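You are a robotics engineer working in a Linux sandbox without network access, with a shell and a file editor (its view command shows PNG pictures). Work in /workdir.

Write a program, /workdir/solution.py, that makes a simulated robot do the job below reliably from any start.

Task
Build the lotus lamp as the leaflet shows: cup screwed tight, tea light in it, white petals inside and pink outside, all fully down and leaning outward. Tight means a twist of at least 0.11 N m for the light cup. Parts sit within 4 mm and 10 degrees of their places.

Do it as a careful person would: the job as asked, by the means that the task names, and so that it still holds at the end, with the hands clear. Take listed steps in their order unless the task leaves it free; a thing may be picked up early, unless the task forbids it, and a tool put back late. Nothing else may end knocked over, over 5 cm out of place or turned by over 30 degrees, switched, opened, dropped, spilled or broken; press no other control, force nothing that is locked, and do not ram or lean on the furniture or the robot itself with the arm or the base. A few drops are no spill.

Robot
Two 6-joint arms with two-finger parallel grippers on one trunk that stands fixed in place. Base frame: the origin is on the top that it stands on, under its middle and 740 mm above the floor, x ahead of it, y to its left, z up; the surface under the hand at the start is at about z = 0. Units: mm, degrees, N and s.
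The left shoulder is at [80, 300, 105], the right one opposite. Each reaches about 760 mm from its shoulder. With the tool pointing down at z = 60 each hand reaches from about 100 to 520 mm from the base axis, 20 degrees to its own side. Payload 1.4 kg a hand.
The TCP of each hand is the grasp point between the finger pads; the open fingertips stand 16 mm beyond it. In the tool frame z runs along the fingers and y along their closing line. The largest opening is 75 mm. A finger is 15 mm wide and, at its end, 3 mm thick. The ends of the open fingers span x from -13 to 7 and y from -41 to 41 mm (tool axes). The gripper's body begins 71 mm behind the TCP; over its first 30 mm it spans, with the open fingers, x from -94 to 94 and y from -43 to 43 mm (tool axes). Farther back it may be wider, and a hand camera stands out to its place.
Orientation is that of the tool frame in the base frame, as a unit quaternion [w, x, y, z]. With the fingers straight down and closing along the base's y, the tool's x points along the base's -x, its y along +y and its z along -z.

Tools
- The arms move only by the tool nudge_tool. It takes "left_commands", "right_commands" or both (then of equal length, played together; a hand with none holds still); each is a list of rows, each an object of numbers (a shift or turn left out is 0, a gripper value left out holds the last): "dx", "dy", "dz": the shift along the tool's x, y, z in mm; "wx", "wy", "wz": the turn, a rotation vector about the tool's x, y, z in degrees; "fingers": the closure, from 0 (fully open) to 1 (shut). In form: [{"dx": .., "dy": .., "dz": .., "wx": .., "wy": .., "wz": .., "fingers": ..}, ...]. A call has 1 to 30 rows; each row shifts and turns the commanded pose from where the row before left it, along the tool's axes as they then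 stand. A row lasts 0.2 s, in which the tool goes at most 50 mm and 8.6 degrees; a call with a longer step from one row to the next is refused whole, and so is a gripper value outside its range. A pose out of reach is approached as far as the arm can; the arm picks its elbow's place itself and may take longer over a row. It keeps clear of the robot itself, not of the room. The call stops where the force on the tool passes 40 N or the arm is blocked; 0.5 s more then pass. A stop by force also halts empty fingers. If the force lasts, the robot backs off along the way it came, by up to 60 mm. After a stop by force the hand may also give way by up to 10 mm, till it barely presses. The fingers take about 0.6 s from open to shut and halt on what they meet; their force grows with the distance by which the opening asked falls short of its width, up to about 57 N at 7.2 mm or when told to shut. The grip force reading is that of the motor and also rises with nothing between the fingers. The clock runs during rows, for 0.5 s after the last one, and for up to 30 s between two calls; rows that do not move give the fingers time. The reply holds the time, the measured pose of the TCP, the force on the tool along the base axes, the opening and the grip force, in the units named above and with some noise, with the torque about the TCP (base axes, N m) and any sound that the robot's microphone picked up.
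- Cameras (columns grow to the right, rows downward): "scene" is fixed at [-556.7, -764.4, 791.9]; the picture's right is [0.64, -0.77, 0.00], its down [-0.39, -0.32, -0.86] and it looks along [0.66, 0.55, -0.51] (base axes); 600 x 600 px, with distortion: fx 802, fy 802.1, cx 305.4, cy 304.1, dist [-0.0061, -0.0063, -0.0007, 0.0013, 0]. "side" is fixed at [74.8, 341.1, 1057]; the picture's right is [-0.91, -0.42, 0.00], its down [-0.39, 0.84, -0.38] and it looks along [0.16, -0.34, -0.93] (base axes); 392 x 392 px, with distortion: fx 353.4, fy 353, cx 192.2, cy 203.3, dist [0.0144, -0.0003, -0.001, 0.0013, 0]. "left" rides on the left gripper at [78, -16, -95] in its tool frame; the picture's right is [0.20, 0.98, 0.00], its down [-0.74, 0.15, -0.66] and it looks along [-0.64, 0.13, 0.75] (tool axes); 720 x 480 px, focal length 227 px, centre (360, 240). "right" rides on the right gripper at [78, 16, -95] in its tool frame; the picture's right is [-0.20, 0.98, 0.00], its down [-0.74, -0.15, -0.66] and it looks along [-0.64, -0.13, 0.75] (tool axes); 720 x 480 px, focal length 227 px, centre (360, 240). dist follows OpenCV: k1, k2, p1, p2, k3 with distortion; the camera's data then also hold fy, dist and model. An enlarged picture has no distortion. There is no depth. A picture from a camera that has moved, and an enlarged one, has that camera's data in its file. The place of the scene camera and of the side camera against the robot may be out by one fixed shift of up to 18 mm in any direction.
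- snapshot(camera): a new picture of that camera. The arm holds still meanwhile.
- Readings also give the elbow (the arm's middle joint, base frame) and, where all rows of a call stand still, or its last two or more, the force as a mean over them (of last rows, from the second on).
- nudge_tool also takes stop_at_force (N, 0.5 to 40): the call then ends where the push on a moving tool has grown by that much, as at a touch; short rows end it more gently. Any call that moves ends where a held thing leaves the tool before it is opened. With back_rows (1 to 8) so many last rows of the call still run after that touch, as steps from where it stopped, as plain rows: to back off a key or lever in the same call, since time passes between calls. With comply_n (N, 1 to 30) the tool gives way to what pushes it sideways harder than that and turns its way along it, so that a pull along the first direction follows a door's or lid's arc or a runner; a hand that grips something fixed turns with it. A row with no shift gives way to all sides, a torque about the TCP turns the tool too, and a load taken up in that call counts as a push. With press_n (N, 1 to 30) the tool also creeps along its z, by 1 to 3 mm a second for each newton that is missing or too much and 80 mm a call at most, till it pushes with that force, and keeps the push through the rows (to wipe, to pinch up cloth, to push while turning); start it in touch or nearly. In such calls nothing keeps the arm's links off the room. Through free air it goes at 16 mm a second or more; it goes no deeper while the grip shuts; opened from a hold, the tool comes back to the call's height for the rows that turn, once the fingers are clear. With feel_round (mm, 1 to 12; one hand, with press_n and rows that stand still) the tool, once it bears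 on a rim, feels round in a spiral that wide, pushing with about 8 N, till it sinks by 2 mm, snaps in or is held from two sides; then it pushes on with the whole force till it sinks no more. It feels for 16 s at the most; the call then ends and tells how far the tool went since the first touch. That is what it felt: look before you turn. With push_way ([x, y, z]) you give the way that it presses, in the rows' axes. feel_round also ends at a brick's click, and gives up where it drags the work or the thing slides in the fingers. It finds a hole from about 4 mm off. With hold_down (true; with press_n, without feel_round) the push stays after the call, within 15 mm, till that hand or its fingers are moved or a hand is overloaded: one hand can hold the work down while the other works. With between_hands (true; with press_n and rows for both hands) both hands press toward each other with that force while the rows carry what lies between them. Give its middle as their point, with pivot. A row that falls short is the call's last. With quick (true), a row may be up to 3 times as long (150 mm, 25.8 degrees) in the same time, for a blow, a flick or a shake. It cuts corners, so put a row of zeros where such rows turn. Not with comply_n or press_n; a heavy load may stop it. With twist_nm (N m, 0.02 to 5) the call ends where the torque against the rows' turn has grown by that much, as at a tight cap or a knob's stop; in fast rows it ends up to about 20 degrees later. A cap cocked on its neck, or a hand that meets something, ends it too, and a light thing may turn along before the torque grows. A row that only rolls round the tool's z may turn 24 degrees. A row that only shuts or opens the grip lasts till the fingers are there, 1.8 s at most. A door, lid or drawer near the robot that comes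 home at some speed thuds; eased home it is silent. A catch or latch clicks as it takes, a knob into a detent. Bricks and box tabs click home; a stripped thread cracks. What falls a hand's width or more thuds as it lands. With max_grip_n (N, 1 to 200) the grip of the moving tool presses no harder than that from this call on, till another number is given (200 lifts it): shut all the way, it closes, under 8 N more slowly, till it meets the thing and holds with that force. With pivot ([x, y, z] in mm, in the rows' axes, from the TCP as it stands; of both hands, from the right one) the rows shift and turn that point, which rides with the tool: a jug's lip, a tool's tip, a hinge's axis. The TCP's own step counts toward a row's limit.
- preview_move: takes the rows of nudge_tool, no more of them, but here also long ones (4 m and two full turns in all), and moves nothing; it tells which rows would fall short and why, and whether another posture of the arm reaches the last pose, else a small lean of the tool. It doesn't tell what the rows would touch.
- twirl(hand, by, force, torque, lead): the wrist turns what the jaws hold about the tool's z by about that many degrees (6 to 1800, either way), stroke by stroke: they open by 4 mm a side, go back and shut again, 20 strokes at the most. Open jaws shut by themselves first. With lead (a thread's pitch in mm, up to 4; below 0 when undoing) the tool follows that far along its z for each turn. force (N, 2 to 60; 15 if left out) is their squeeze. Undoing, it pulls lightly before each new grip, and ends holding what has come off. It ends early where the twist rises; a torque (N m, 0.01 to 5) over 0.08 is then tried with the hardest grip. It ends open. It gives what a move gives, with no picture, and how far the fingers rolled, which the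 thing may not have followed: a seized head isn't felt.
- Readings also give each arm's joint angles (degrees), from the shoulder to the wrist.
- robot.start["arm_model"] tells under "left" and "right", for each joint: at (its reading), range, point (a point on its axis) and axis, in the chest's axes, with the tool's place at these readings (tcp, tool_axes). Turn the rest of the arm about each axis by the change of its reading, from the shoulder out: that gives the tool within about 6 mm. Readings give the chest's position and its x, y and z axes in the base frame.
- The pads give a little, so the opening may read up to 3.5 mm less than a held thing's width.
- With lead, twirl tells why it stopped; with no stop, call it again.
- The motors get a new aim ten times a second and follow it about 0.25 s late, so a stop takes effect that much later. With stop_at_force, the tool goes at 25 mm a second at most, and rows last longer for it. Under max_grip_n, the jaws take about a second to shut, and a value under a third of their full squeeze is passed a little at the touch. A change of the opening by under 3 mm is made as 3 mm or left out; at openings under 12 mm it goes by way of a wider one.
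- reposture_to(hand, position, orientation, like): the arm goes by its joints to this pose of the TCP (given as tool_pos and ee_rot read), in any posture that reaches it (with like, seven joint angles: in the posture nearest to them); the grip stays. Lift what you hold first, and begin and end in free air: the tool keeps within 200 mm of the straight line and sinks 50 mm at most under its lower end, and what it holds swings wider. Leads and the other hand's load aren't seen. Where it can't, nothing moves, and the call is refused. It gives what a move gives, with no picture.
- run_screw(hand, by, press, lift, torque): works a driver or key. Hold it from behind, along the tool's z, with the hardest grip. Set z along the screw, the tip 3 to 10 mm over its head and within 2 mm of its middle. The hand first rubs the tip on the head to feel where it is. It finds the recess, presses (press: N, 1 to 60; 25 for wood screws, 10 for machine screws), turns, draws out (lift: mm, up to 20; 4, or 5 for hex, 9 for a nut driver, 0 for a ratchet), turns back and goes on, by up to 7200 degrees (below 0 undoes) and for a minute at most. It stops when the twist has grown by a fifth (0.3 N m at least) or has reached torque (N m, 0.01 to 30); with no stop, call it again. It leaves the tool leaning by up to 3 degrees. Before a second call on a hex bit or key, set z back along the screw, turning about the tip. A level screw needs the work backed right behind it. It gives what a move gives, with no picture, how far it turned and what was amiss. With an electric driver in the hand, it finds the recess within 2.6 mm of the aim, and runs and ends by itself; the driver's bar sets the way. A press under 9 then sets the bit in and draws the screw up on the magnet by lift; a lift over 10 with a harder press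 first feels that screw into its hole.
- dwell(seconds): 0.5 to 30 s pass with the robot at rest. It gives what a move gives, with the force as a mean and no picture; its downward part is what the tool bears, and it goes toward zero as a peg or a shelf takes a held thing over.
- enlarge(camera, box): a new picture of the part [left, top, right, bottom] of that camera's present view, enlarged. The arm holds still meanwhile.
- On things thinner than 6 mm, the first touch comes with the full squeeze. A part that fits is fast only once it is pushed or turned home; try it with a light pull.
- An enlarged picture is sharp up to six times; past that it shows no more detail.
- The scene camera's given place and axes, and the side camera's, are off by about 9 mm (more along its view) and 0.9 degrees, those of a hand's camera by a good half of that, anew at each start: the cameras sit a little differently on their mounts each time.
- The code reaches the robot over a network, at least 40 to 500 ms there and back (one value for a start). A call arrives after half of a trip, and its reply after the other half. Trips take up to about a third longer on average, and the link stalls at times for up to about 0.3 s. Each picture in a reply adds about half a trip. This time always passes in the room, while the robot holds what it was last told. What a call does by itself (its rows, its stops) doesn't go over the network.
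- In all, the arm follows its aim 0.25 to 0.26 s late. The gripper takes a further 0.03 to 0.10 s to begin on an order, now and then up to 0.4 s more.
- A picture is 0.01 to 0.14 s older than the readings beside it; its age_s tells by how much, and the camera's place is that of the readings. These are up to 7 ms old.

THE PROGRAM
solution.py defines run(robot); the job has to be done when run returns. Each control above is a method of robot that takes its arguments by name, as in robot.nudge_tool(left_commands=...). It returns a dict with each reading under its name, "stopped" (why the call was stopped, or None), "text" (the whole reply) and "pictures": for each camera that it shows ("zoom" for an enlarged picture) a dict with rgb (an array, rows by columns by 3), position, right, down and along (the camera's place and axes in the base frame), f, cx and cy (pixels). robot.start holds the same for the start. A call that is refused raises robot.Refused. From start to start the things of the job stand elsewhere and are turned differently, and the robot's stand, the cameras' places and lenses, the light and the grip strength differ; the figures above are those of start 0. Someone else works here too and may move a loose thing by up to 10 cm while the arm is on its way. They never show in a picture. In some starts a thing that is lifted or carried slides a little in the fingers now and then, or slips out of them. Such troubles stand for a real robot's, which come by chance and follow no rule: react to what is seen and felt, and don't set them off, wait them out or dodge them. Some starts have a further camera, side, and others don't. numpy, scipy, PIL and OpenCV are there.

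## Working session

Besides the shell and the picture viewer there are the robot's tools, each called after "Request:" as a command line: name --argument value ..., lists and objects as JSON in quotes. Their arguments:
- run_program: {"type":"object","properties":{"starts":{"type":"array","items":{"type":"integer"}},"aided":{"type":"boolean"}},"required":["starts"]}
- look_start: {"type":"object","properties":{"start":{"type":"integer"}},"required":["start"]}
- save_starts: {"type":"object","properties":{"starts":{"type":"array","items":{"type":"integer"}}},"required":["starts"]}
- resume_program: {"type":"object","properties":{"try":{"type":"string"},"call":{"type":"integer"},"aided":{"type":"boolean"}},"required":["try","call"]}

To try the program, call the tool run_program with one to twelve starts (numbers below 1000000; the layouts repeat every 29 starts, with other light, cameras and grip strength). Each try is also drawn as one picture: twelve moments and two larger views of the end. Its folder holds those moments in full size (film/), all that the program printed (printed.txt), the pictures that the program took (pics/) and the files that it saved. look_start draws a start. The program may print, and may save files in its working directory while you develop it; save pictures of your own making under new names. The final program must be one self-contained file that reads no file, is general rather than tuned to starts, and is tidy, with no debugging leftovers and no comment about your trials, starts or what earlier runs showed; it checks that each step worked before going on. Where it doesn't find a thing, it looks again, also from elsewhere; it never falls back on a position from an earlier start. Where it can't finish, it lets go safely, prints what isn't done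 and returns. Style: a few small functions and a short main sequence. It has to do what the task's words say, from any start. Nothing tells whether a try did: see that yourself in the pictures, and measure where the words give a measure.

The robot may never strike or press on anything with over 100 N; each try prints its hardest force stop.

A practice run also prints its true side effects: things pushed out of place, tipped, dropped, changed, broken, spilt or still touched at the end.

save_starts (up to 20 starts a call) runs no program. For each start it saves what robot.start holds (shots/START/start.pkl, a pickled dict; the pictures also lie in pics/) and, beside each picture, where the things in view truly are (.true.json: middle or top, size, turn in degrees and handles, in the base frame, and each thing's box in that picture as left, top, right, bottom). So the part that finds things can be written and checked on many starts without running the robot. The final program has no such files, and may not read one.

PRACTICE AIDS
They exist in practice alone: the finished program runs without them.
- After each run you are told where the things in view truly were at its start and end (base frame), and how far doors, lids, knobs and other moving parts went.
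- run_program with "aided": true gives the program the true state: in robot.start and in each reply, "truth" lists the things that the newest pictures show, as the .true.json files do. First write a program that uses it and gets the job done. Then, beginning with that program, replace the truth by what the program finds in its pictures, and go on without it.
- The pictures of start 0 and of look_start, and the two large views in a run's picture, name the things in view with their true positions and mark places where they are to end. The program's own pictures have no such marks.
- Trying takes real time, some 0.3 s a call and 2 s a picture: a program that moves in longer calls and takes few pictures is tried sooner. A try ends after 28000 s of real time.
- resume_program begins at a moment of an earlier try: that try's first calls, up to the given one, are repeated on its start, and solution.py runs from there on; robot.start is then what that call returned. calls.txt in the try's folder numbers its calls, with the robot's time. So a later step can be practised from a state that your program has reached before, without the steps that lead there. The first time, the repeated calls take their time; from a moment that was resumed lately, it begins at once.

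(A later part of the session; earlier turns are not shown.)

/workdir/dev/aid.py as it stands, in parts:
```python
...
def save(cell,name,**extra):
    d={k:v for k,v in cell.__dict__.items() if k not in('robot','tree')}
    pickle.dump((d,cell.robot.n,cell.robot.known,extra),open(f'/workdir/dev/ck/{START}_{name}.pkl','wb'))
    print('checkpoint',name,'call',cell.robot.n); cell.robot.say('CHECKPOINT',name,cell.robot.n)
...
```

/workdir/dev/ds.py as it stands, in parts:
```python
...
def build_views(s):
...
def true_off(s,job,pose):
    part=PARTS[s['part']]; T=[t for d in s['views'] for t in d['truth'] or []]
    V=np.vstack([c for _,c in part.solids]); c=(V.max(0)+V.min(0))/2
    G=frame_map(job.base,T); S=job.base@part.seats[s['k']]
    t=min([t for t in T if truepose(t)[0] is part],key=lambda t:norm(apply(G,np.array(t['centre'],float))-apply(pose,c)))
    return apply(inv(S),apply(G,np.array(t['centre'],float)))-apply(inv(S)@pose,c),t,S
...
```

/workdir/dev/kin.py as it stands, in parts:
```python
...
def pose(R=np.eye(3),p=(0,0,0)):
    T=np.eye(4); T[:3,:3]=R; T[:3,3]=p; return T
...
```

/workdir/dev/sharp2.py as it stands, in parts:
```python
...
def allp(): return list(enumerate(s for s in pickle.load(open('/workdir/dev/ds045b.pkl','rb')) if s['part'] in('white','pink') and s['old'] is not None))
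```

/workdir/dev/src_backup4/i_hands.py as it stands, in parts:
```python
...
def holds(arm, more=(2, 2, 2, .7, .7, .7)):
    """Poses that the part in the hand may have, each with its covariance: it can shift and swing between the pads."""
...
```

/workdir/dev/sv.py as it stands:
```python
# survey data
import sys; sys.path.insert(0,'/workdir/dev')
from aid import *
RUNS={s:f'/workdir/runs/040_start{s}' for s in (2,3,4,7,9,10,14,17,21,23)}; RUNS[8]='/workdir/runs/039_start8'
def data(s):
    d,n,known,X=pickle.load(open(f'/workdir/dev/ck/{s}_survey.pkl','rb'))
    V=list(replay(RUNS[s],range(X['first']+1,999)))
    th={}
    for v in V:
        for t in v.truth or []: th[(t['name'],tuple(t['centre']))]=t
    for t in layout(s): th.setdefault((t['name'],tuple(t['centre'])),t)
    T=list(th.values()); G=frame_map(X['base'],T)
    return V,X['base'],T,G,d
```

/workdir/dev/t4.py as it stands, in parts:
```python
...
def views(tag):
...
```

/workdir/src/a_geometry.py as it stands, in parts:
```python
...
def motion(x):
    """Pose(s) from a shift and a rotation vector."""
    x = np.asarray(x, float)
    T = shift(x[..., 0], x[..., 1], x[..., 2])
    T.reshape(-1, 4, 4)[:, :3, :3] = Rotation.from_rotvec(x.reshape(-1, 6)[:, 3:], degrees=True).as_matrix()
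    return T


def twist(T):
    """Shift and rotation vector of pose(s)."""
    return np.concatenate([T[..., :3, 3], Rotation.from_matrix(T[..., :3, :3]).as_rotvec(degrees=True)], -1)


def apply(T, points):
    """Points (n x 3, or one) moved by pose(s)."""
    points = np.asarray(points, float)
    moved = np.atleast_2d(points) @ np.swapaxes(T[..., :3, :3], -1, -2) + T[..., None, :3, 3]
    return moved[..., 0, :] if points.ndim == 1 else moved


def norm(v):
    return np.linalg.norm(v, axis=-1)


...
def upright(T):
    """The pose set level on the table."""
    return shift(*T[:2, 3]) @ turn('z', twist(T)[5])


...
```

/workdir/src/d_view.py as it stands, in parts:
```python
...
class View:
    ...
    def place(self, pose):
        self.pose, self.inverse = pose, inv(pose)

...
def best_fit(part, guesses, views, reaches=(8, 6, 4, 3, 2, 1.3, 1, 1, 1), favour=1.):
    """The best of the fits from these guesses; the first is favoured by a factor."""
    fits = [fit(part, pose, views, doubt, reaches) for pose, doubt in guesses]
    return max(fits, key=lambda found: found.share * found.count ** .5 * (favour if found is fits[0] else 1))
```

```bash
cd /workdir/dev; cat tr.py hooks.py load.py aid.py ed.py; ls
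```

```text
# development: step log and checkpoints around the real program
from aid import *
import load as M, traceback
R=None; JOB=[None]; LIMIT=[1e9]
def T(): return R.t
def note(*a): R.say('==',*a); print(f'#{R.n} t{T():.0f}',*a,file=NOTES,flush=True)
def nm(x):
    if isinstance(x,(Arm,Part,Grip)): return x.name
    if isinstance(x,Thing): return f'{x.part.name}@{apply(x.pose,x.part.centre).round().astype(int).tolist()}'
    if isinstance(x,(int,np.integer)): return str(x)
    return ''
def wrap(name,after=None):
    f=getattr(M,name)
    def g(*a,**k):
        if R.t>LIMIT[0]: note('time limit'); raise SystemExit
        note(name,*filter(None,map(nm,a)))
        try: r=f(*a,**k)
        except Trouble as e:
            if not hasattr(e,'told'): e.told=1; note('!!!!',name,e,[f.name+':'+str(f.lineno) for f in traceback.extract_tb(e.__traceback__)[1:] if f.name not in('g','<lambda>')])
            raise
        if after: after(r,*a)
        return r
    setattr(M,name,g)
def truth(names,near):
    if not R.truth: return ''
    c=[t for t in R.truth if any(n in t['name'] for n in names)]
    if not c: return ''
    t=min(c,key=lambda t:norm(np.array(t['centre'])-near)); return t['centre'],t['yaw'],t['tilt']
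def ck(name):
    job=JOB[0]; d={k:v for k,v in job.cell.__dict__.items() if k not in('robot','tree')}
    pickle.dump((d,{k:v for k,v in job.__dict__.items() if k!='cell'},R.n),open(f'ck{R.n:04d}_{name}.pkl','wb'))
def a_survey(r,job): note('  base',twist(job.base)[[0,1,5]].round(),[nm(t) for t in job.loose]); ck('survey')
def a_fit(r,job,part): ck(part.name.split()[0])
def a_seize(r,cell,arm,part,pose,grip,views): note('  width %.1f of %.1f'%(arm.width,grip.width),'slid',twist(inv(grip.pose)@inv(arm.hold)).round(1))
def a_sight(r,job,arm):
    P=job.base@arm.load.seats; S=P[norm(P[:,:2,3]-r[:2,3]).argmin()]; s=''
    B=[truepose(t)[1] for t in R.truth or [] if t['name']=='lotus base']
    if B:
        G=frame_map(job.base,R.truth); part=arm.load; V=np.vstack([c for _,c in part.solids]); c=(V.max(0)+V.min(0))/2
        c2=[t for t in R.truth if truepose(t)[0] is part]
        if c2:
            t=min(c2,key=lambda t:norm(apply(G,np.array(t['centre'],float))-apply(r,c))); s=('true centre - seen',(apply(inv(S),apply(G,np.array(t['centre'],float)))-apply(inv(S)@r,c)).round(1),'tilt',t['tilt'])
    note('  seen',twist(inv(S)@r).round(1),'believed',twist(inv(S)@arm.tool()@arm.hold).round(1),*s)
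def a_inspect(r,job): note('  filled',sorted((p.name[0],k) for p,k in job.filled))
_shown=M.shown
def shown(part,pose,views):
    r=_shown(part,pose,views); R.say('    shown',part.name,round(r,2)); 
    if len(views)>1 or r<.7: note('  shown',part.name,round(r,2),[round(float(_shown(part,pose,[v])),2) for v in views])
    return r
M.shown=shown
_best=M.best_fit
def best_fit(part,guesses,views,*a,**k):
    was=SNAP[0]; SNAP[0]=False; f=_best(part,guesses,views,*a,**k); SNAP[0]=was
    if len(views)<8:
        note('  best_fit',part.name,[v.n for v in views],'share %.2f n %d'%(f.share,f.count),'moved %.1f/%.0f'%(norm(apply(f.pose,part.centre)-apply(guesses[0][0],part.centre)),apart(f.pose,guesses[0][0])[1]))
        if was:
            for v,d in zip(views,f.shifts): snap(v,[(part,shift(*d)@f.pose)],'' if not os.path.exists(f'o{v.n:03d}.jpg') else 'n')
    return f
M.best_fit=best_fit
for n,a in dict(calibrate=None,survey=a_survey,inspect=a_inspect,clear_hands=None,lay_down=None,fit_part=a_fit,remeasure=None,seize=a_seize,hand_over=None,seat=None,sight_load=a_sight,
                tighten=lambda r,job:(note('  turned',round(job.turned)),ck('tight')),build=None).items(): wrap(n,a)
IN=[None]
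_sink=M.sink
def sink(cell,arm,place):
    IN[0]=place; OUT.clear()
    try: r=_sink(cell,arm,place)
    finally: IN[0]=None
    note('  sink',r,' '.join(OUT)); return r
M.sink=sink; OUT=[]
_fo=Cell.follow
def fo(cell,arm,path,**k):
    r=_fo(cell,arm,path,**k)
    if IN[0] is not None and arm.load: OUT.append(('|' if k else '')+'(%.1f %.1f %.1f)'%tuple((inv(IN[0])@arm.tool()@arm.hold)[:3,3])+('F%.0f'%arm.force[2] if k else ''))
    return r
Cell.follow=fo
_init=Job.__init__
def init(s,robot): _init(s,robot); JOB[0]=s
Job.__init__=init
def begin(robot):
    global R,NOTES
    R=Log(robot); NOTES=open('notes.txt','w'); return R
def resume(robot,path):
    R=begin(robot); d,j,n=pickle.load(open(glob.glob(path)[0],'rb')); R.n=n
    cell=Cell.__new__(Cell); cell.__dict__.update(d); cell.robot=R; cell.put('mast',Cell.MAST)
    for a in cell.arms: a.read(robot.start)
    job=Job.__new__(Job); job.__dict__.update(j); job.cell=cell; JOB[0]=job
    return job
# development hooks: log of calls, overlays
import load,re
from load import *
class Log:
    def __init__(s,robot): s.r=robot; s.start=robot.start; s.Refused=robot.Refused; s.truth=robot.start.get('truth'); s.f=open('log.txt','w'); s.n=0; s.t=0; s.looks=0; s.rgb=None; s.known={}
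    def say(s,*a): print(*a,file=s.f,flush=True)
    def __getattr__(s,k):
        def call(**a):
            r=getattr(s.r,k)(**a); s.n+=1; s.last=r; s.t=r.get('time',s.t)
            if r.get('truth'): s.truth=r['truth']
            if k in('snapshot','enlarge'): s.pic=list(r['pictures'].values())[0]; s.rgb=s.pic['rgb']
            else:
                h='left' if 'left_commands' in a or a.get('hand')=='left' else 'right'
                s.say(f"#{s.n} t={r['time']} {k} {h} n={len(a.get(h+'_commands',()))}",{x:y for x,y in a.items() if 'commands' not in x} or '',r[h+'_tool_pos'],'F',r[h+'_contact_force'],'M',r[h+'_moment'],'w',r[h+'_width'],r[h+'_finger_force'],'STOP '+str(r['stopped']) if r['stopped'] else '')
                extra=[l for l in r['text'].split('\n') if not re.match(r'(left|right)_[a-z_ ]*:|time:|chest',l) and 'joints allow' not in l]
                if extra: s.say('    |',' | '.join(extra)[:600])
            return r
        return call
_look=Cell.look
def look(cell,arm,*a,**k):
    v=_look(cell,arm,*a,**k); v.n=cell.robot.n; v.R=cell.robot
    cell.robot.looks+=1
    with open('views.pkl','ab') as f: pickle.dump(dict(n=v.n,k=cell.robot.looks,arm=arm.name,pic={x:y for x,y in cell.robot.pic.items() if x!='rgb'},truth=cell.robot.truth,
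        arms=[{x:getattr(b,x) for x in('reading','q','width','errors','table_tone','hold')} for b in cell.arms]),f)
    return v
Cell.look=look
_follow=Cell.follow
def follow(cell,arm,path,**k):
    r=_follow(cell,arm,path,**k); T=arm.shoulder@chain(np.array(path[-1]))[-1]
    cell.robot.say('    lag',arm.reading[:3,3]-T[:3,3],twist(arm.reading@inv(T))[3:],'q',arm.q.round(0)); return r
Cell.follow=follow
def snap(view,items,name=''):
    cv2.imwrite(f'o{view.n:03d}{name}.jpg',overlay(view,view.rgb,items))

_fit=load.fit
SNAP=[True]
def fit(shape,pose,views,*a,**k):
    f=_fit(shape,pose,views,*a,**k)
    R=getattr(views[-1],'R',None)
    if R is not None and shape is not DRUM:
        R.say('    fit',getattr(shape,'name','base'),[v.n for v in views],'moved',twist(inv(pose@shift(*shape.centre))@f.pose@shift(*shape.centre)),'share %.2f n %d'%(f.share,f.count),'shifts',norm(f.shifts).round(1))
        if SNAP[0] and shape is not BASE:
            for v,d in zip(views,f.shifts): snap(v,[(shape,shift(*d)@f.pose)])
    return f
load.fit=fit
def replay(run,which=None):
    """yields views of a run"""
    import glob
    files=[f for f in sorted(glob.glob(run+'/pics/*.png'),key=lambda f:int(f.split('/')[-1].split('_')[0])) if '/000_' not in f]
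    st=pickle.load(open('/workdir/shots/0/start.pkl','rb')); f=open(run+'/views.pkl','rb')
    while True:
        try: d=pickle.load(f)
        except EOFError: return
        if which is not None and d['n'] not in which: continue
        class R:
            start=st; n=d['n']
            def snapshot(s,camera): return dict(pictures={camera:s.pic})
        r=R(); r.pic=dict(d['pic'],rgb=cv2.imread(files[d['k']-1])[...,::-1].copy()); c=Cell(r)
        for a,x in zip(c.arms,d['arms']): a.__dict__.update(x)
        v=_look(c,c.arms[d['arm']=='right']); v.rgb=r.pic['rgb']; v.n=d['n']; v.truth=d['truth']; v.cell=c
        yield v
import glob as _g, os as _o
for _f in sorted(_g.glob('/workdir/src/*.py')): exec(compile(open(_f).read(),_f,'exec'))
np.set_printoptions(suppress=True,linewidth=200,precision=2)
import pickle,sys,time
PAL=np.array([(0,0,0),(160,80,30),(160,80,255),(255,255,255),(120,120,120),(0,255,255),(0,160,0),(40,90,140),(0,0,160)],np.uint8)
def overlay(view,rgb,items=(),labels=False):
    im=(PAL[view.labels] if labels else rgb[...,::-1]).copy()
    if not labels: im[view.labels==HIDDEN]=im[view.labels==HIDDEN]//2+np.array([0,0,50],np.uint8)
    for shape,pose in items:
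        for c,P,n in shape.edges(view,pose):
            if not len(P): continue
            miss,ok,vis=view.match(c,P,n,1.)
            for p,m,o in zip(view.project(P),miss,ok):
                if abs(p).max()<3000: cv2.circle(im,tuple((p*16).astype(int)),20,(0,255,0) if o and abs(m)<.6 else (0,0,255),-1,cv2.LINE_AA,4)
    return im
def tile(ims,cols,w,out='/workdir/dev/v.png'):
    ims=[cv2.resize(i,(w,int(i.shape[0]*w/i.shape[1])),interpolation=cv2.INTER_AREA) for i in ims]
    h=max(i.shape[0] for i in ims); ims=[np.pad(i,((0,h-i.shape[0]),(0,0),(0,0))) for i in ims]
    while len(ims)%cols: ims.append(ims[0]*0)
    cv2.imwrite(out,np.vstack([np.hstack(ims[i:i+cols]) for i in range(0,len(ims),cols)]))
def truepose(t):
    n=t['name']
    if n=='lotus base': return BASE,shift(*t['centre'][:2])@turn('z',t['yaw']-18)
    if n=='light cup': return CUP,shift(*t['centre'])@shift(z=-14)
    if n=='battery tea light': return LIGHT,shift(*t['centre'])@shift(z=-22.5)
    if n!='lotus petal': return None,None
    k=PINK if t['size'][0]>50 else WHITE; V=np.vstack([c for _,c in k.solids]); c=(V.max(0)+V.min(0))/2
    return k,shift(*t['centre'])@turn('z',t['yaw'])@turn('x',(1 if t['tilt']>85 else -1)*t['tilt'])@shift(*-c)
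# development: checkpoints and a world made from the truth
from hooks import *
import copyreg,os,json,glob
def _part(n): return {p.name:p for p in (WHITE,PINK,CUP,LIGHT,DRUM,RACK)}[n]
for _c in (Part,Petal,Round,Cup): copyreg.pickle(_c,lambda p:(_part,(p.name,)))
def _obj(cls,d):
    o=getattr(load,cls).__new__(getattr(load,cls)); o.__dict__.update(d); return o
for _n in ('Arm','Grip','Thing','Fit'):
    if hasattr(load,_n): copyreg.pickle(getattr(load,_n),lambda o:(_obj,(type(o).__name__,o.__dict__)))
START=int(os.getcwd().split('start')[-1]) if 'start' in os.getcwd() else 0
def save(cell,name,**extra):
    d={k:v for k,v in cell.__dict__.items() if k not in('robot','tree')}
    pickle.dump((d,cell.robot.n,cell.robot.known,extra),open(f'/workdir/dev/ck/{START}_{name}.pkl','wb'))
    print('checkpoint',name,'call',cell.robot.n); cell.robot.say('CHECKPOINT',name,cell.robot.n)
def restore(robot,name):
    d,n,known,extra=pickle.load(open(f'/workdir/dev/ck/{START}_{name}.pkl','rb'))
    cell=Cell.__new__(Cell); cell.__dict__.update(d); cell.robot=Log(robot); cell.robot.n=n; cell.robot.known=known; cell.put('mast',Cell.MAST)
    for a in cell.arms: a.read(robot.start)
    return cell,extra
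def layout(s):
    th={}
    for f in _g.glob(f'/workdir/shots/{s%29}/pics/*.true.json'):
        for t in json.load(open(f))['things']: th[(t['name'],tuple(t['centre']))]=t
    return list(th.values())
import glob as _g
def frame_map(base,truth):
    B=truepose([t for t in truth if t['name']=='lotus base'][0])[1]
    return min((base@turn('z',72*k)@inv(B) for k in range(5)),key=lambda G:abs(twist(G)[5]))
def boxpts(t,G):
    w,h,z=t['size']; n=lambda v:int(v/5)+2
    P=np.vstack([grid(np.linspace(-w/2,w/2,n(w)),np.linspace(-h/2,h/2,n(h)),[z/2]),grid(np.linspace(-w/2,w/2,n(w)),[-h/2,h/2],np.linspace(-z/2,z/2,n(z))),grid([-w/2,w/2],np.linspace(-h/2,h/2,n(h)),np.linspace(-z/2,z/2,n(z)))])
    return apply(G@shift(*t['centre'])@turn('z',t['yaw']),P)
def brief(R,*names):
    return [(t['name'][-5:],t['centre'],t['yaw'],t['tilt']) for t in R.truth if any(n in t['name'] for n in names)]
def rel(R,seat,G=None):
    """true pose of the petal nearest to a seat, in the true seat's frame"""
    R.snapshot(camera='side') if 'side' in R.cams else R.snapshot(camera='scene')
    B=[truepose(t)[1] for t in R.truth if t['name']=='lotus base']
    c=[t for t in R.truth if t['name']=='lotus petal']
    if not c or not B: return None
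    t=min(c,key=lambda t:norm(np.array(t['centre'])-seat[:3,3]-[0,0,50])); part,P=truepose(t)
    S=B[0]@part.slots@shift(z=-SLOT_DEPTH); S=S[norm(S[:,:3,3]-seat[:3,3]).argmin()]
    V=np.vstack([c for _,c in part.solids]); c=(V.max(0)+V.min(0))/2
    return 'centre off',(apply(inv(S),np.array(t['centre']))-c).round(1).tolist(),'yaw',round((t['yaw']-twist(S)[5]+180)%360-180),'tilt',t['tilt']
Log.cams=('side',)
def sub(f,a,b,n=1):
    f='/workdir/src/'+[x for x in sorted(__import__('os').listdir('/workdir/src')) if x.startswith(f)][0]
    s=open(f).read(); assert s.count(a)>=1,(f,a); assert n==0 or s.count(a)==1,('many',f,a); open(f,'w').write(s.replace(a,b))
__pycache__
a.out
aid.py
b.out
basefit.pkl
basefit.py
cal0.py
calfit.py
calib_old.txt
ck
col.py
ds.py
ds045.pkl
ds045b.pkl
e1.py
e2.py
e_fric.py
e_fric2.py
ed.py
err10.pkl
err19.pkl
err4.pkl
fake.py
g46.npy
g55.npy
hooks.py
kin.py
lab.py
load.py
m0.png
m1.png
m2.png
m3.png
m4.png
mk.py
mont.py
o1.txt
o2.txt
o3.txt
ov.py
petfit.py
plan.png
plan.py
rectify.py
rob.py
sag.pkl
sag.py
sag2.py
sag3.py
sharp.py
sharp2.py
sn.py
src_backup1
src_backup2
src_backup3
src_backup4
ss.py
study.py
study2.py
survey.py
survey.txt
survey_old.txt
sv.py
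t1.py
t10.py
t11.py
t12.py
t13.py
t14.py
t15.py
t16.py
t17.out
t17.py
t18.py
t19.py
t2.py
t20.py
t21.py
t22.py
t23.py
t24.py
t25.py
t26.py
t27.py
t28.py
t29.py
t3.py
t30.py
t31.py
t32.py
t33.py
t34.py
t35.py
t36.py
t37.py
t38.py
t39.py
t4.py
t40.py
t41.py
t42.py
t43.py
t5.py
t6.py
t7.py
t8.py
t9.py
tr.py
v.png
v2.png
vis.py
wrapper.py
```

```bash
cd /workdir/dev; cat t15.py; cat t42.py t43.py; cat ds.py; ls ../runs | tail -30
```

```text
from sv import *
def cmp(part,pose,T,G):
    c=[(t,G@truepose(t)[1]) for t in T if truepose(t)[0] is part]
    t,P=min(c,key=lambda x:norm(apply(x[1],part.centre)-apply(pose,part.centre)))
    ang=apart(P,pose)[1] if part in(WHITE,PINK) else np.degrees(np.arccos(pose[2,2]))
    d=norm(apply(P,part.centre)-apply(pose,part.centre))
    return f'{d:.0f}/{ang:.0f}' if d<40 else ','.join(map(str,apply(pose,part.centre).astype(int)))
if __name__=='__main__':
  ims=[]
  for s in map(int,sys.argv[1:]):
    V,base,T,G,d=data(s); SNAP[0]=False
    for v in V: v.slack=1.
    t=time.time()
    things,rest=read_table(V,apply(base,BASE.skin),base[1,3],[CUP,LIGHT]+[WHITE]*5+[PINK]*5)
    print(s,round(time.time()-t,1),len(rest),len(things),' '.join(th.part.name[0]+cmp(th.part,th.pose,T,G) for th in things))
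    if os.environ.get("SAVE"): pickle.dump((base,things,rest),open(f"/workdir/dev/ck/world{s}.pkl","wb"))
    im=np.zeros((400,640,3),np.uint8)
    def dots(P,c=None):
        for p in P[np.argsort(P[:,2])]:
            if p[2]<60 or c: cv2.circle(im,(int((base[1,3]+640-p[1])/2),int((800-p[0])/2)),1,c or (60+p[2]*6,60+p[2]*3,60),-1)
    dots(rest); dots(apply(base,BASE.skin),(0,200,0))
    for th in things: dots(th.skin(),{WHITE:(255,255,255),PINK:(160,80,255),CUP:(0,200,255),LIGHT:(255,255,0)}[th.part])
    cv2.putText(im,str(s),(5,395),0,1,(0,0,255),2); ims.append(im)
  tile(ims,3,600)
from sharp2 import *
D=allp(); ims=[]
for i in map(int,sys.argv[1:]):
    s=D[i][1]; job,arm,vs=build_views(s); cell=job.cell
    ck=[c for c in sorted(glob.glob('/workdir/runs/'+s['run']+'/ck*.pkl')) if int(c.split('/ck')[-1][:4])<=s['n']][-1]
    d=pickle.load(open(ck,'rb'))[0]; cell.obstacles=d['obstacles']; cell.floor,cell.wall,cell.middle=d['floor'],d['wall'],d['middle']; job.note()
    other=cell.other(arm); pose=arm.tool()@arm.hold; part=arm.load
    points=apply(pose,part.balls[part.balls[:,2]<30]); target=points.mean(0); S=job.base@part.seats[s['k']]
    t0=time.time(); q=np.vstack([cell.viewpoints(other,target,130+a,130+b,15,12000)[0] for a,b in((0,100),(0,100),(100,290),(100,290))]); eyes=other.camera(q)[:,:3,3]
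    vis=cell.visible(other,eyes,points); seen=vis.mean(1); pl=plain_behind(eyes,points).mean(1); print(i,len(q),time.time()-t0,twist(S)[[0,1,5]])
    im=np.zeros((500,500,3),np.uint8)
    def px(e):
        w=apply(inv(S),e)-[0,0,28]; r=90-np.degrees(np.arcsin(w[2]/norm(w))); return tuple((250+unit(w[:2])*[1,-1]*r*2.7).astype(int))
    for r in(30,60,90): cv2.circle(im,(250,250),int(r*2.7),(70,70,70))
    for e,v,p in zip(eyes,seen,pl): cv2.circle(im,px(e),int(900/norm(e-target)),(255*p*v,255*v,120+135*v),-1)
    for k,v in enumerate(vs): cv2.circle(im,px(v.pose[:3,3]),9,(0,255,0) if k else(255,0,0),2)
    cv2.putText(im,f"{i} {s['arm']} {s['k']}",(5,20),0,.6,(255,255,255)); ims.append(im)
tile(ims,3,500)
from sharp2 import *
for i,s in allp()[::2]:
    job,arm,vs=build_views(s)
    F=[fit(BASE,job.base,[v],(2.5,2.5,2,.3,.3,1),(5,3,2,1.2,1,1)) for v in vs]
    t=[twist(inv(job.base@shift(z=53))@f.pose@shift(z=53)) for f in F]
    if min(f.share for f in F)<.6: print(i,s['arm'][0],s['k'],[('%.2f'%f.share,f.count) for f in F],'own-others',(t[0]-(t[1]+t[2])/2).round(1),'sd',np.sqrt(np.linalg.eigvalsh(F[0].spread[:3,:3])).round(2))
    elif i%10==0: print('      ',i,s['arm'][0],s['k'],[('%.2f'%f.share,f.count) for f in F],'own-others',(t[0]-(t[1]+t[2])/2).round(1),'sd',[np.sqrt(np.linalg.eigvalsh(f.spread[:3,:3])).round(2) for f in F])
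# offline set of in-hand measurements
import sys; sys.path.insert(0,'/workdir/dev')
from aid import *
import hooks,load as M
M.fit=hooks._fit
ST=pickle.load(open('/workdir/shots/0/start.pkl','rb'))
def collect(run):
    files=[f for f in sorted(glob.glob(run+'/pics/*.png'),key=lambda f:int(f.split('/')[-1].split('_')[0])) if '/000_' not in f]
    V={}; f=open(run+'/views.pkl','rb')
    while True:
        try: d=pickle.load(f)
        except EOFError: break
        d['file']=files[d['k']-1]; V[d['n']]=d
    cks=[(int(c.split('/ck')[-1][:4]),c) for c in sorted(glob.glob(run+'/ck*.pkl'))]
    out=[]; inside=False
    for l in open(run+'/notes.txt'):
        m=re.match(r'#(\d+) t(\d+) (.*)',l)
        if not m: continue
        n,t,r=m.groups(); n=int(n)
        if r.startswith('seat'): arm,k=r.split()[1],int(r.split()[2]); tries=0
        if r.startswith('seize'): grip=r.split()[-1]
        if r.startswith('sight_load'): inside=True
        if inside and 'best_fit' in r:
            inside=False; j=pickle.load(open([c for a,c in cks if a<=n][-1],'rb'))[1]
            vs=[V[int(x)] for x in re.search(r'\[([^\]]*)\]',r).group(1).split(',')]
            out.append(dict(run=run.split('/')[-1],n=n,part=r.split()[1],arm=arm,k=k,grip=grip,views=vs,base=j['base'],filled={(p.name,i) for p,i in j['filled']},tries=tries,sink=None)); tries+=1
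        if r.startswith('  sink'): out[-1]['sink']=r
    return out
PARTS={p.name.split()[0]:p for p in ORDER}
def build_views(s):
    vs=[]
    for d in s['views']:
        class R:
            start=ST
            def snapshot(s,camera): return dict(pictures={camera:s.pic})
        r=R(); r.pic=dict(d['pic'],rgb=cv2.imread(d['file'])[...,::-1].copy())
        c=CELL; c.robot=r
        for a,x in zip(c.arms,d['arms']): a.__dict__.update(x); a.load=None
        v=hooks._look(c,c.arms[d['arm']=='right']); v.rgb=r.pic['rgb']; v.n=d['n']; vs.append(v)
    arm=c.arms[s['arm']=='right']; arm.load=PARTS[s['part']]; arm.grip=Grip(s['grip'],None,0,0,0)
    if len(vs)>1: vs[0].slack=1.2
    job=Job.__new__(Job); job.cell=c; job.base=s['base']; job.filled={(PARTS[p.split()[0]],i) for p,i in s['filled']}
    return job,arm,vs
class _R: start=ST
CELL=Cell(_R())
def true_off(s,job,pose):
    part=PARTS[s['part']]; T=[t for d in s['views'] for t in d['truth'] or []]
    V=np.vstack([c for _,c in part.solids]); c=(V.max(0)+V.min(0))/2
    G=frame_map(job.base,T); S=job.base@part.seats[s['k']]
    t=min([t for t in T if truepose(t)[0] is part],key=lambda t:norm(apply(G,np.array(t['centre'],float))-apply(pose,c)))
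    return apply(inv(S),apply(G,np.array(t['centre'],float)))-apply(inv(S)@pose,c),t,S
if __name__=='__main__':
    D=[s for r in sorted(glob.glob('/workdir/runs/%s_*'%sys.argv[1])) for s in collect(r)]
    pickle.dump(D,open('/workdir/dev/ds%s.pkl'%sys.argv[1],'wb')); print(len(D))
043_start106
043_start107
043_start108
043_start109
043_start110
043_start111
044_start0
044_start1
044_start2
044_start3
044_start4
044_start5
045_start112
045_start113
045_start114
045_start115
045_start116
045_start117
045_start118
045_start119
045_start120
045_start121
045_start122
045_start123
046_start0
046_start1
046_start2
046_start3
046_start4
046_start5
```

```bash
cd /workdir/dev; (time python t15.py 8 4 7 2 3 9) > a.out 2>&1 & (cd /workdir/dev; time python t15.py 10 14 17 21 23) > b.out 2>&1; wait; cat a.out b.out; cat sharp2.py t36.py
```

```text
8 36.7 34192 12 p1/1 p2/1 p3/3 p1/6 p2/2 t1/0 w2/4 w2/3 w2/2 w3/3 w2/4 c1/0
4 37.2 34530 12 p3/3 p3/1 p2/1 p2/2 p2/0 t1/0 w3/2 w2/2 w6/8 w3/3 w13/176 c1/0
7 39.7 33491 12 p3/2 p2/15 p4/18 p1/2 p1/1 t1/0 w3/3 w1/1 w1/1 w2/1 w1/5 c2/0
2 32.5 33384 12 p2/1 p1/1 p1/1 p2/2 p2/3 t1/0 w2/2 w1/1 w1/0 w2/3 w1/2 c1/0
3 35.6 31916 12 p4/2 p4/4 p4/2 p1/2 p2/1 t3/0 w3/7 w4/1 w3/4 w3/1 w3/2 c3/0
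9 14.2 34641 12 p3/2 p3/1 p1/2 p2/1 p1/15 t1/0 w1/2 w1/12 w2/3 w2/1 w3/1 c3/0

real	3m22.317s
user	3m27.335s
sys	0m0.764s
10 37.9 36870 12 p1/2 p1/2 p1/1 p1/1 p1/0 t1/0 w2/3 w1/6 w2/3 w2/3 w2/4 c1/0
14 36.9 31735 12 p1/4 p1/2 p1/1 p1/2 p1/1 t1/0 w1/5 w1/2 w2/3 w2/4 w1/1 c2/0
17 36.8 31894 12 p1/3 p2/2 p2/12 p1/1 p2/1 t2/0 w3/4 w2/3 w2/3 w4/1 w1/2 c4/0
21 33.7 32501 12 p2/4 p2/7 p2/3 p3/2 p2/1 t2/0 w5/4 w3/2 w3/3 w3/3 w4/3 c3/0
23 34.8 32472 12 p1/2 p2/1 p1/1 p3/2 p2/5 t1/0 w2/3 w2/4 w2/3 w2/3 w2/1 c2/0

real	3m5.681s
user	3m3.937s
sys	0m0.692s
from sharp import *
import sharp
def match(self,colour,points,normals,reach):
    if reach>OPT['fine'] or not len(points): return sharp._match(self,colour,points,normals,reach)
    scale=self.scale(points); spacing=np.maximum(reach*scale/OPT.get('div',10),.5); offsets=spacing[:,None]*np.arange(-13,14)
    beside=normals[:,None,::-1]*[1,-1]*np.array([-1.5,0,1.5])[:,None,None,None]
    pixels=self.project(points)[:,None]+offsets[...,None]*normals[:,None]+beside
    values=self.field(colour,pixels).mean(0)
    rgb=cv2.remap(self.rgb,np.clip(pixels,-9,9999).reshape(-1,27,2).astype(np.float32),None,cv2.INTER_LINEAR).reshape(3,-1,27,3).mean(0)
    fall=lambda v:sum(w*(v[:,3-k:24-k]-v[:,3+k:24+k]) for k,w in ((1,.3),(2,.4),(3,.3)))
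    d=fall(rgb); drop=fall(values)
    u=unit(rgb[:,3:24]+4)
    along=(d*u).sum(-1); d=norm(d-(1-OPT['lum'])*along[...,None]*u)/norm(rgb.mean(1)+15)[:,None]
    seen=np.isfinite(drop[:,10]); k=np.arange(-10,11)
    inside=np.nan_to_num(values); inside=(inside[:,:21]+np.c_[inside[:,:2],inside[:,:19]])/2
    peak=(d>=np.roll(d,1,1))&(d>=np.roll(d,-1,1))&(abs(k)<10)&np.isfinite(drop)&((inside>.3) if colour in LOOKS else along>0)
    score=(np.minimum(d,OPT.get('cap',9))+OPT.get('bonus',0)*np.nan_to_num(ndimage.maximum_filter1d(drop,5,1)).clip(0))*peak*(d>OPT['thr'])/(1+(k/OPT['near'])**2)
    best=score.argmax(1)[:,None]; top=np.take_along_axis(d,best,1)
    w=np.maximum(d-.5*top,0)*(abs(np.arange(21)-best)<=3)+1e-9
    clear=(score.max(1)>0)&seen
    return (w*offsets[:,3:24]).sum(1)/w.sum(1)/scale,clear,seen&(clear|(colour not in LOOKS)|~(values[:,6:21]>.6).all(1))
def use2(): View.match=match
def gross(D,name,measure,rows=False):
    out=[]; t0=time.time(); bad=[]
    for i,s in D:
        job,arm,vs=build_views(s)
        try: f=measure(job,arm,vs)
        except Trouble: continue
        e,t,S=true_off(s,job,f.pose); out.append([*e,f.count,f.share])
        if norm(e)>2: bad.append('%d:%.0f/%.2f'%(i,norm(e),f.share))
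    o=np.array(out); g=norm(o[:,:3])<2
    print(name,'mean',o[g,:3].mean(0).round(2),'sd',o[g,:3].std(0).round(3),'n %d sh %.2f'%tuple(np.median(o[:,3:5],0)),'sh5%% %.2f'%np.percentile(o[g,4],5),'bad',len(bad),' '.join(bad),'%.0fs'%(time.time()-t0),flush=True)
def allp(): return list(enumerate(s for s in pickle.load(open('/workdir/dev/ds045b.pkl','rb')) if s['part'] in('white','pink') and s['old'] is not None))
from sharp2 import *
gross(allp(),'src',plain)
```

```bash
cd /workdir/runs; ls 045_start112 | grep -v '^o[0-9]' | head -40; cd ../dev; cat sn.py ss.py; cat > t44.py <<'E'
from ds import *
for run in sorted(glob.glob('/workdir/runs/%s_*'%sys.argv[1])):
    f=open(run+'/views.pkl','rb'); T={}
    last=None
    while True:
        try: d=pickle.load(f)
        except EOFError: break
        t=d['truth'] or []
        B=[x for x in t if x['name']=='lotus base']
        if B:
            b=np.array(B[0]['centre'][:2])
            on=[x for x in t if x['name']=='lotus petal' and norm(np.array(x['centre'][:2])-b)<100 and x['centre'][2]>50]
            if last is None or len(on)>=len(last)-0: last=on
    print(run[-3:],[(x['centre'][2],x['tilt']) for x in last])
E
python t44.py 045
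```

```text
calls.txt
ck0072_survey.pkl
ck0102_cup.pkl
ck0157_tight.pkl
ck0186_tea.pkl
ck0244_white.pkl
ck0399_survey.pkl
ck0460_white.pkl
ck0538_survey.pkl
ck0634_survey.pkl
ck0663_white.pkl
ck0719_white.pkl
film
film.png
log.txt
notes.txt
pics
printed.txt
solution.py
views.pkl
import sys,re
for f in sys.argv[1:]:
    print('=====',f)
    L=open(f).read().split('\n'); bf=''
    for l in L:
        m=re.match(r'#(\d+) t(\d+) (.*)',l)
        if not m: continue
        n,t,r=m.groups()
        if r.startswith('sight_load'): kind=''; continue
        if 'best_fit' in r: bf=re.sub(r'.*share','sh',r); continue
        if 'base [' in r: continue
        r=re.sub(r'\s+',' ',r).replace('[ ','[').replace(' ]',']')
        if r.startswith(' seen'):
            v=[np_ for np_ in re.findall(r'\[([^\]]*)\]',r)]
            print(n,kind,'S',v[0],'| B',' '.join(v[1].split()[:3]),'| T-S',v[2] if len(v)>2 else '',bf.split(' moved')[0])
        else: print(n,'t'+t,r[:190])
import sys,re,collections,numpy as np
np.set_printoptions(suppress=True,precision=2,linewidth=200)
S=collections.defaultdict(list); TS=collections.defaultdict(list)
for f in sys.argv[1:]:
    part=None; cur=None; line=[]
    for l in open(f):
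        m=re.match(r'#(\d+) t(\d+) (.*)',l)
        if not m: continue
        n,t,r=m.groups()
        if r.startswith('fit_part'): part=r.split()[1]; cur=[]; S[part].append(cur); line.append([part[0],cur,n])
        if r.startswith('seat'): line[-1][0]=part[0]+r.split()[1][0].upper()+r.split()[2]
        if 'true centre' in r: ts=np.array(re.findall(r'\[([^\]]*)\]',r)[2].split(),float)
        if r.startswith('  sink'):
            ok='True' in r; cur.append('+' if ok else str(r.count('|')))
            if 'ts' in dir(): TS[part,ok].append(ts)
    print(f.split('/')[1][-3:],' '.join(f"{p}{'' if c==['+'] else '#'+n+':'+''.join(c)}" for p,c,n in line))
for p,L in S.items():
    L=[c for c in L if c]; print(p,len(L),'first',sum(c[0]=='+' for c in L),'ever',sum('+' in c for c in L),'tries',sum(map(len,L)))
for k,v in TS.items(): print(k,len(v),np.mean(v,0),np.std(v,0))
112 [(79.0, 3), (79.0, 3), (161.0, 114), (79.0, 3), (79.0, 3)]
113 [(285.0, 90), (79.0, 3), (79.0, 3)]
114 [(79.0, 3), (79.0, 3), (79.0, 3), (79.0, 3), (79.0, 3)]
115 [(62.0, 3), (79.0, 3), (80.0, 0), (79.0, 3), (79.0, 3), (79.0, 3)]
116 [(62.0, 3), (62.0, 3), (62.0, 3), (62.0, 3), (62.0, 3), (79.0, 3), (79.0, 3), (79.0, 3), (79.0, 3), (79.0, 3)]
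117 [(79.0, 3), (79.0, 3)]
118 [(62.0, 3), (62.0, 3), (62.0, 3), (62.0, 3), (79.0, 3), (79.0, 3), (79.0, 3), (79.0, 3), (79.0, 3)]
119 [(62.0, 3), (62.0, 3), (62.0, 3), (79.0, 3), (79.0, 3), (79.0, 3), (79.0, 3), (79.0, 3)]
120 [(62.0, 3), (62.0, 3), (79.0, 3), (79.0, 3), (79.0, 3), (79.0, 3), (79.0, 3)]
121 [(79.0, 3), (79.0, 3), (79.0, 3)]
122 [(62.0, 3), (62.0, 3), (62.0, 3), (62.0, 3), (62.0, 3), (79.0, 3), (79.0, 3), (79.0, 3), (79.0, 3), (79.0, 3)]
123 [(79.0, 3), (79.0, 3), (79.0, 3), (79.0, 3), (79.0, 3)]
```

```bash
cd /workdir/dev; cp -r ../src src_backup5; cat > t45.py <<'E'
from sharp2 import *
out=[]
for i,s in allp():
    job,arm,vs=build_views(s)
    F=[]
    for v in vs:
        v.slack=.01; F.append(fit(BASE,job.base,[v],(2.5,2.5,2,.3,.3,1),(5,3,2,1.2,1,1)))
    good=[f for f in F if f.share>.3 and f.count>40]
    job.base=upright(job.base@motion(np.mean([twist(inv(job.base)@f.pose) for f in good],0)))
    for v,f in zip(vs,F):
        v.slack=1.5
        if f.share>.3 and f.count>40:
            v.slack=4*f.spread[:3,:3]+.01*np.eye(3); v.place(job.base@inv(f.pose)@v.pose)
    f=best_fit(arm.load,holds(arm),vs,favour=1.2)
    e,t,S=true_off(s,job,f.pose)
    lever=f.pose[:3,3]-apply(f.pose,arm.load.centre)
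    J=np.c_[np.eye(3),np.radians(np.cross(np.eye(3),lever)).T][:2]
    out.append([i,*e,f.share,f.count,np.sqrt(np.trace(J@f.spread@J.T)),np.sqrt(f.spread[5,5])])
o=np.array(out); np.save('t45.npy',o)
g=norm(o[:,1:4])<2
print(o[g,1:4].std(0),(~g).sum()); print(o[~g])
for k in (4,6,7): print(np.percentile(o[g,k],[2,5,10,25,50,75,90,95,98]))
for lo,hi in((0,.25),(.25,.3),(.3,.35),(.35,.45),(.45,9)):
    m=g&(o[:,6]>lo)&(o[:,6]<=hi); print(lo,hi,m.sum(),o[m,1:4].std(0))
E
time python t45.py
```

```text
[0.47 0.49 0.39] 6
[[109.     3.96  -3.54 -10.16   0.31  46.     0.79   0.67]
 [110.     0.92   0.44  -1.9    0.52 100.     0.42   0.45]
 [177.    -1.35  -0.46  -1.88   0.53  90.     0.67   0.85]
 [180.    -2.5    1.24  -1.53   0.55 104.     0.49   0.57]
 [181.    -3.87   2.22  -3.92   0.57  87.     0.62   0.72]
 [210.    -1.07   1.82   0.29   0.8  127.     0.45   0.82]]
[0.66 0.72 0.75 0.8  0.86 0.89 0.95 0.97 0.98]
[0.21 0.22 0.22 0.25 0.29 0.4  0.57 0.65 0.7 ]
[0.27 0.29 0.33 0.43 0.51 0.62 0.73 0.86 0.94]
0 0.25 63 [0.51 0.44 0.36]
0.25 0.3 49 [0.43 0.49 0.39]
0.3 0.35 24 [0.45 0.43 0.44]
0.35 0.45 37 [0.47 0.49 0.29]
0.45 9 41 [0.42 0.59 0.41]
real	1m9.305s
user	1m8.852s
sys	0m0.552s
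```

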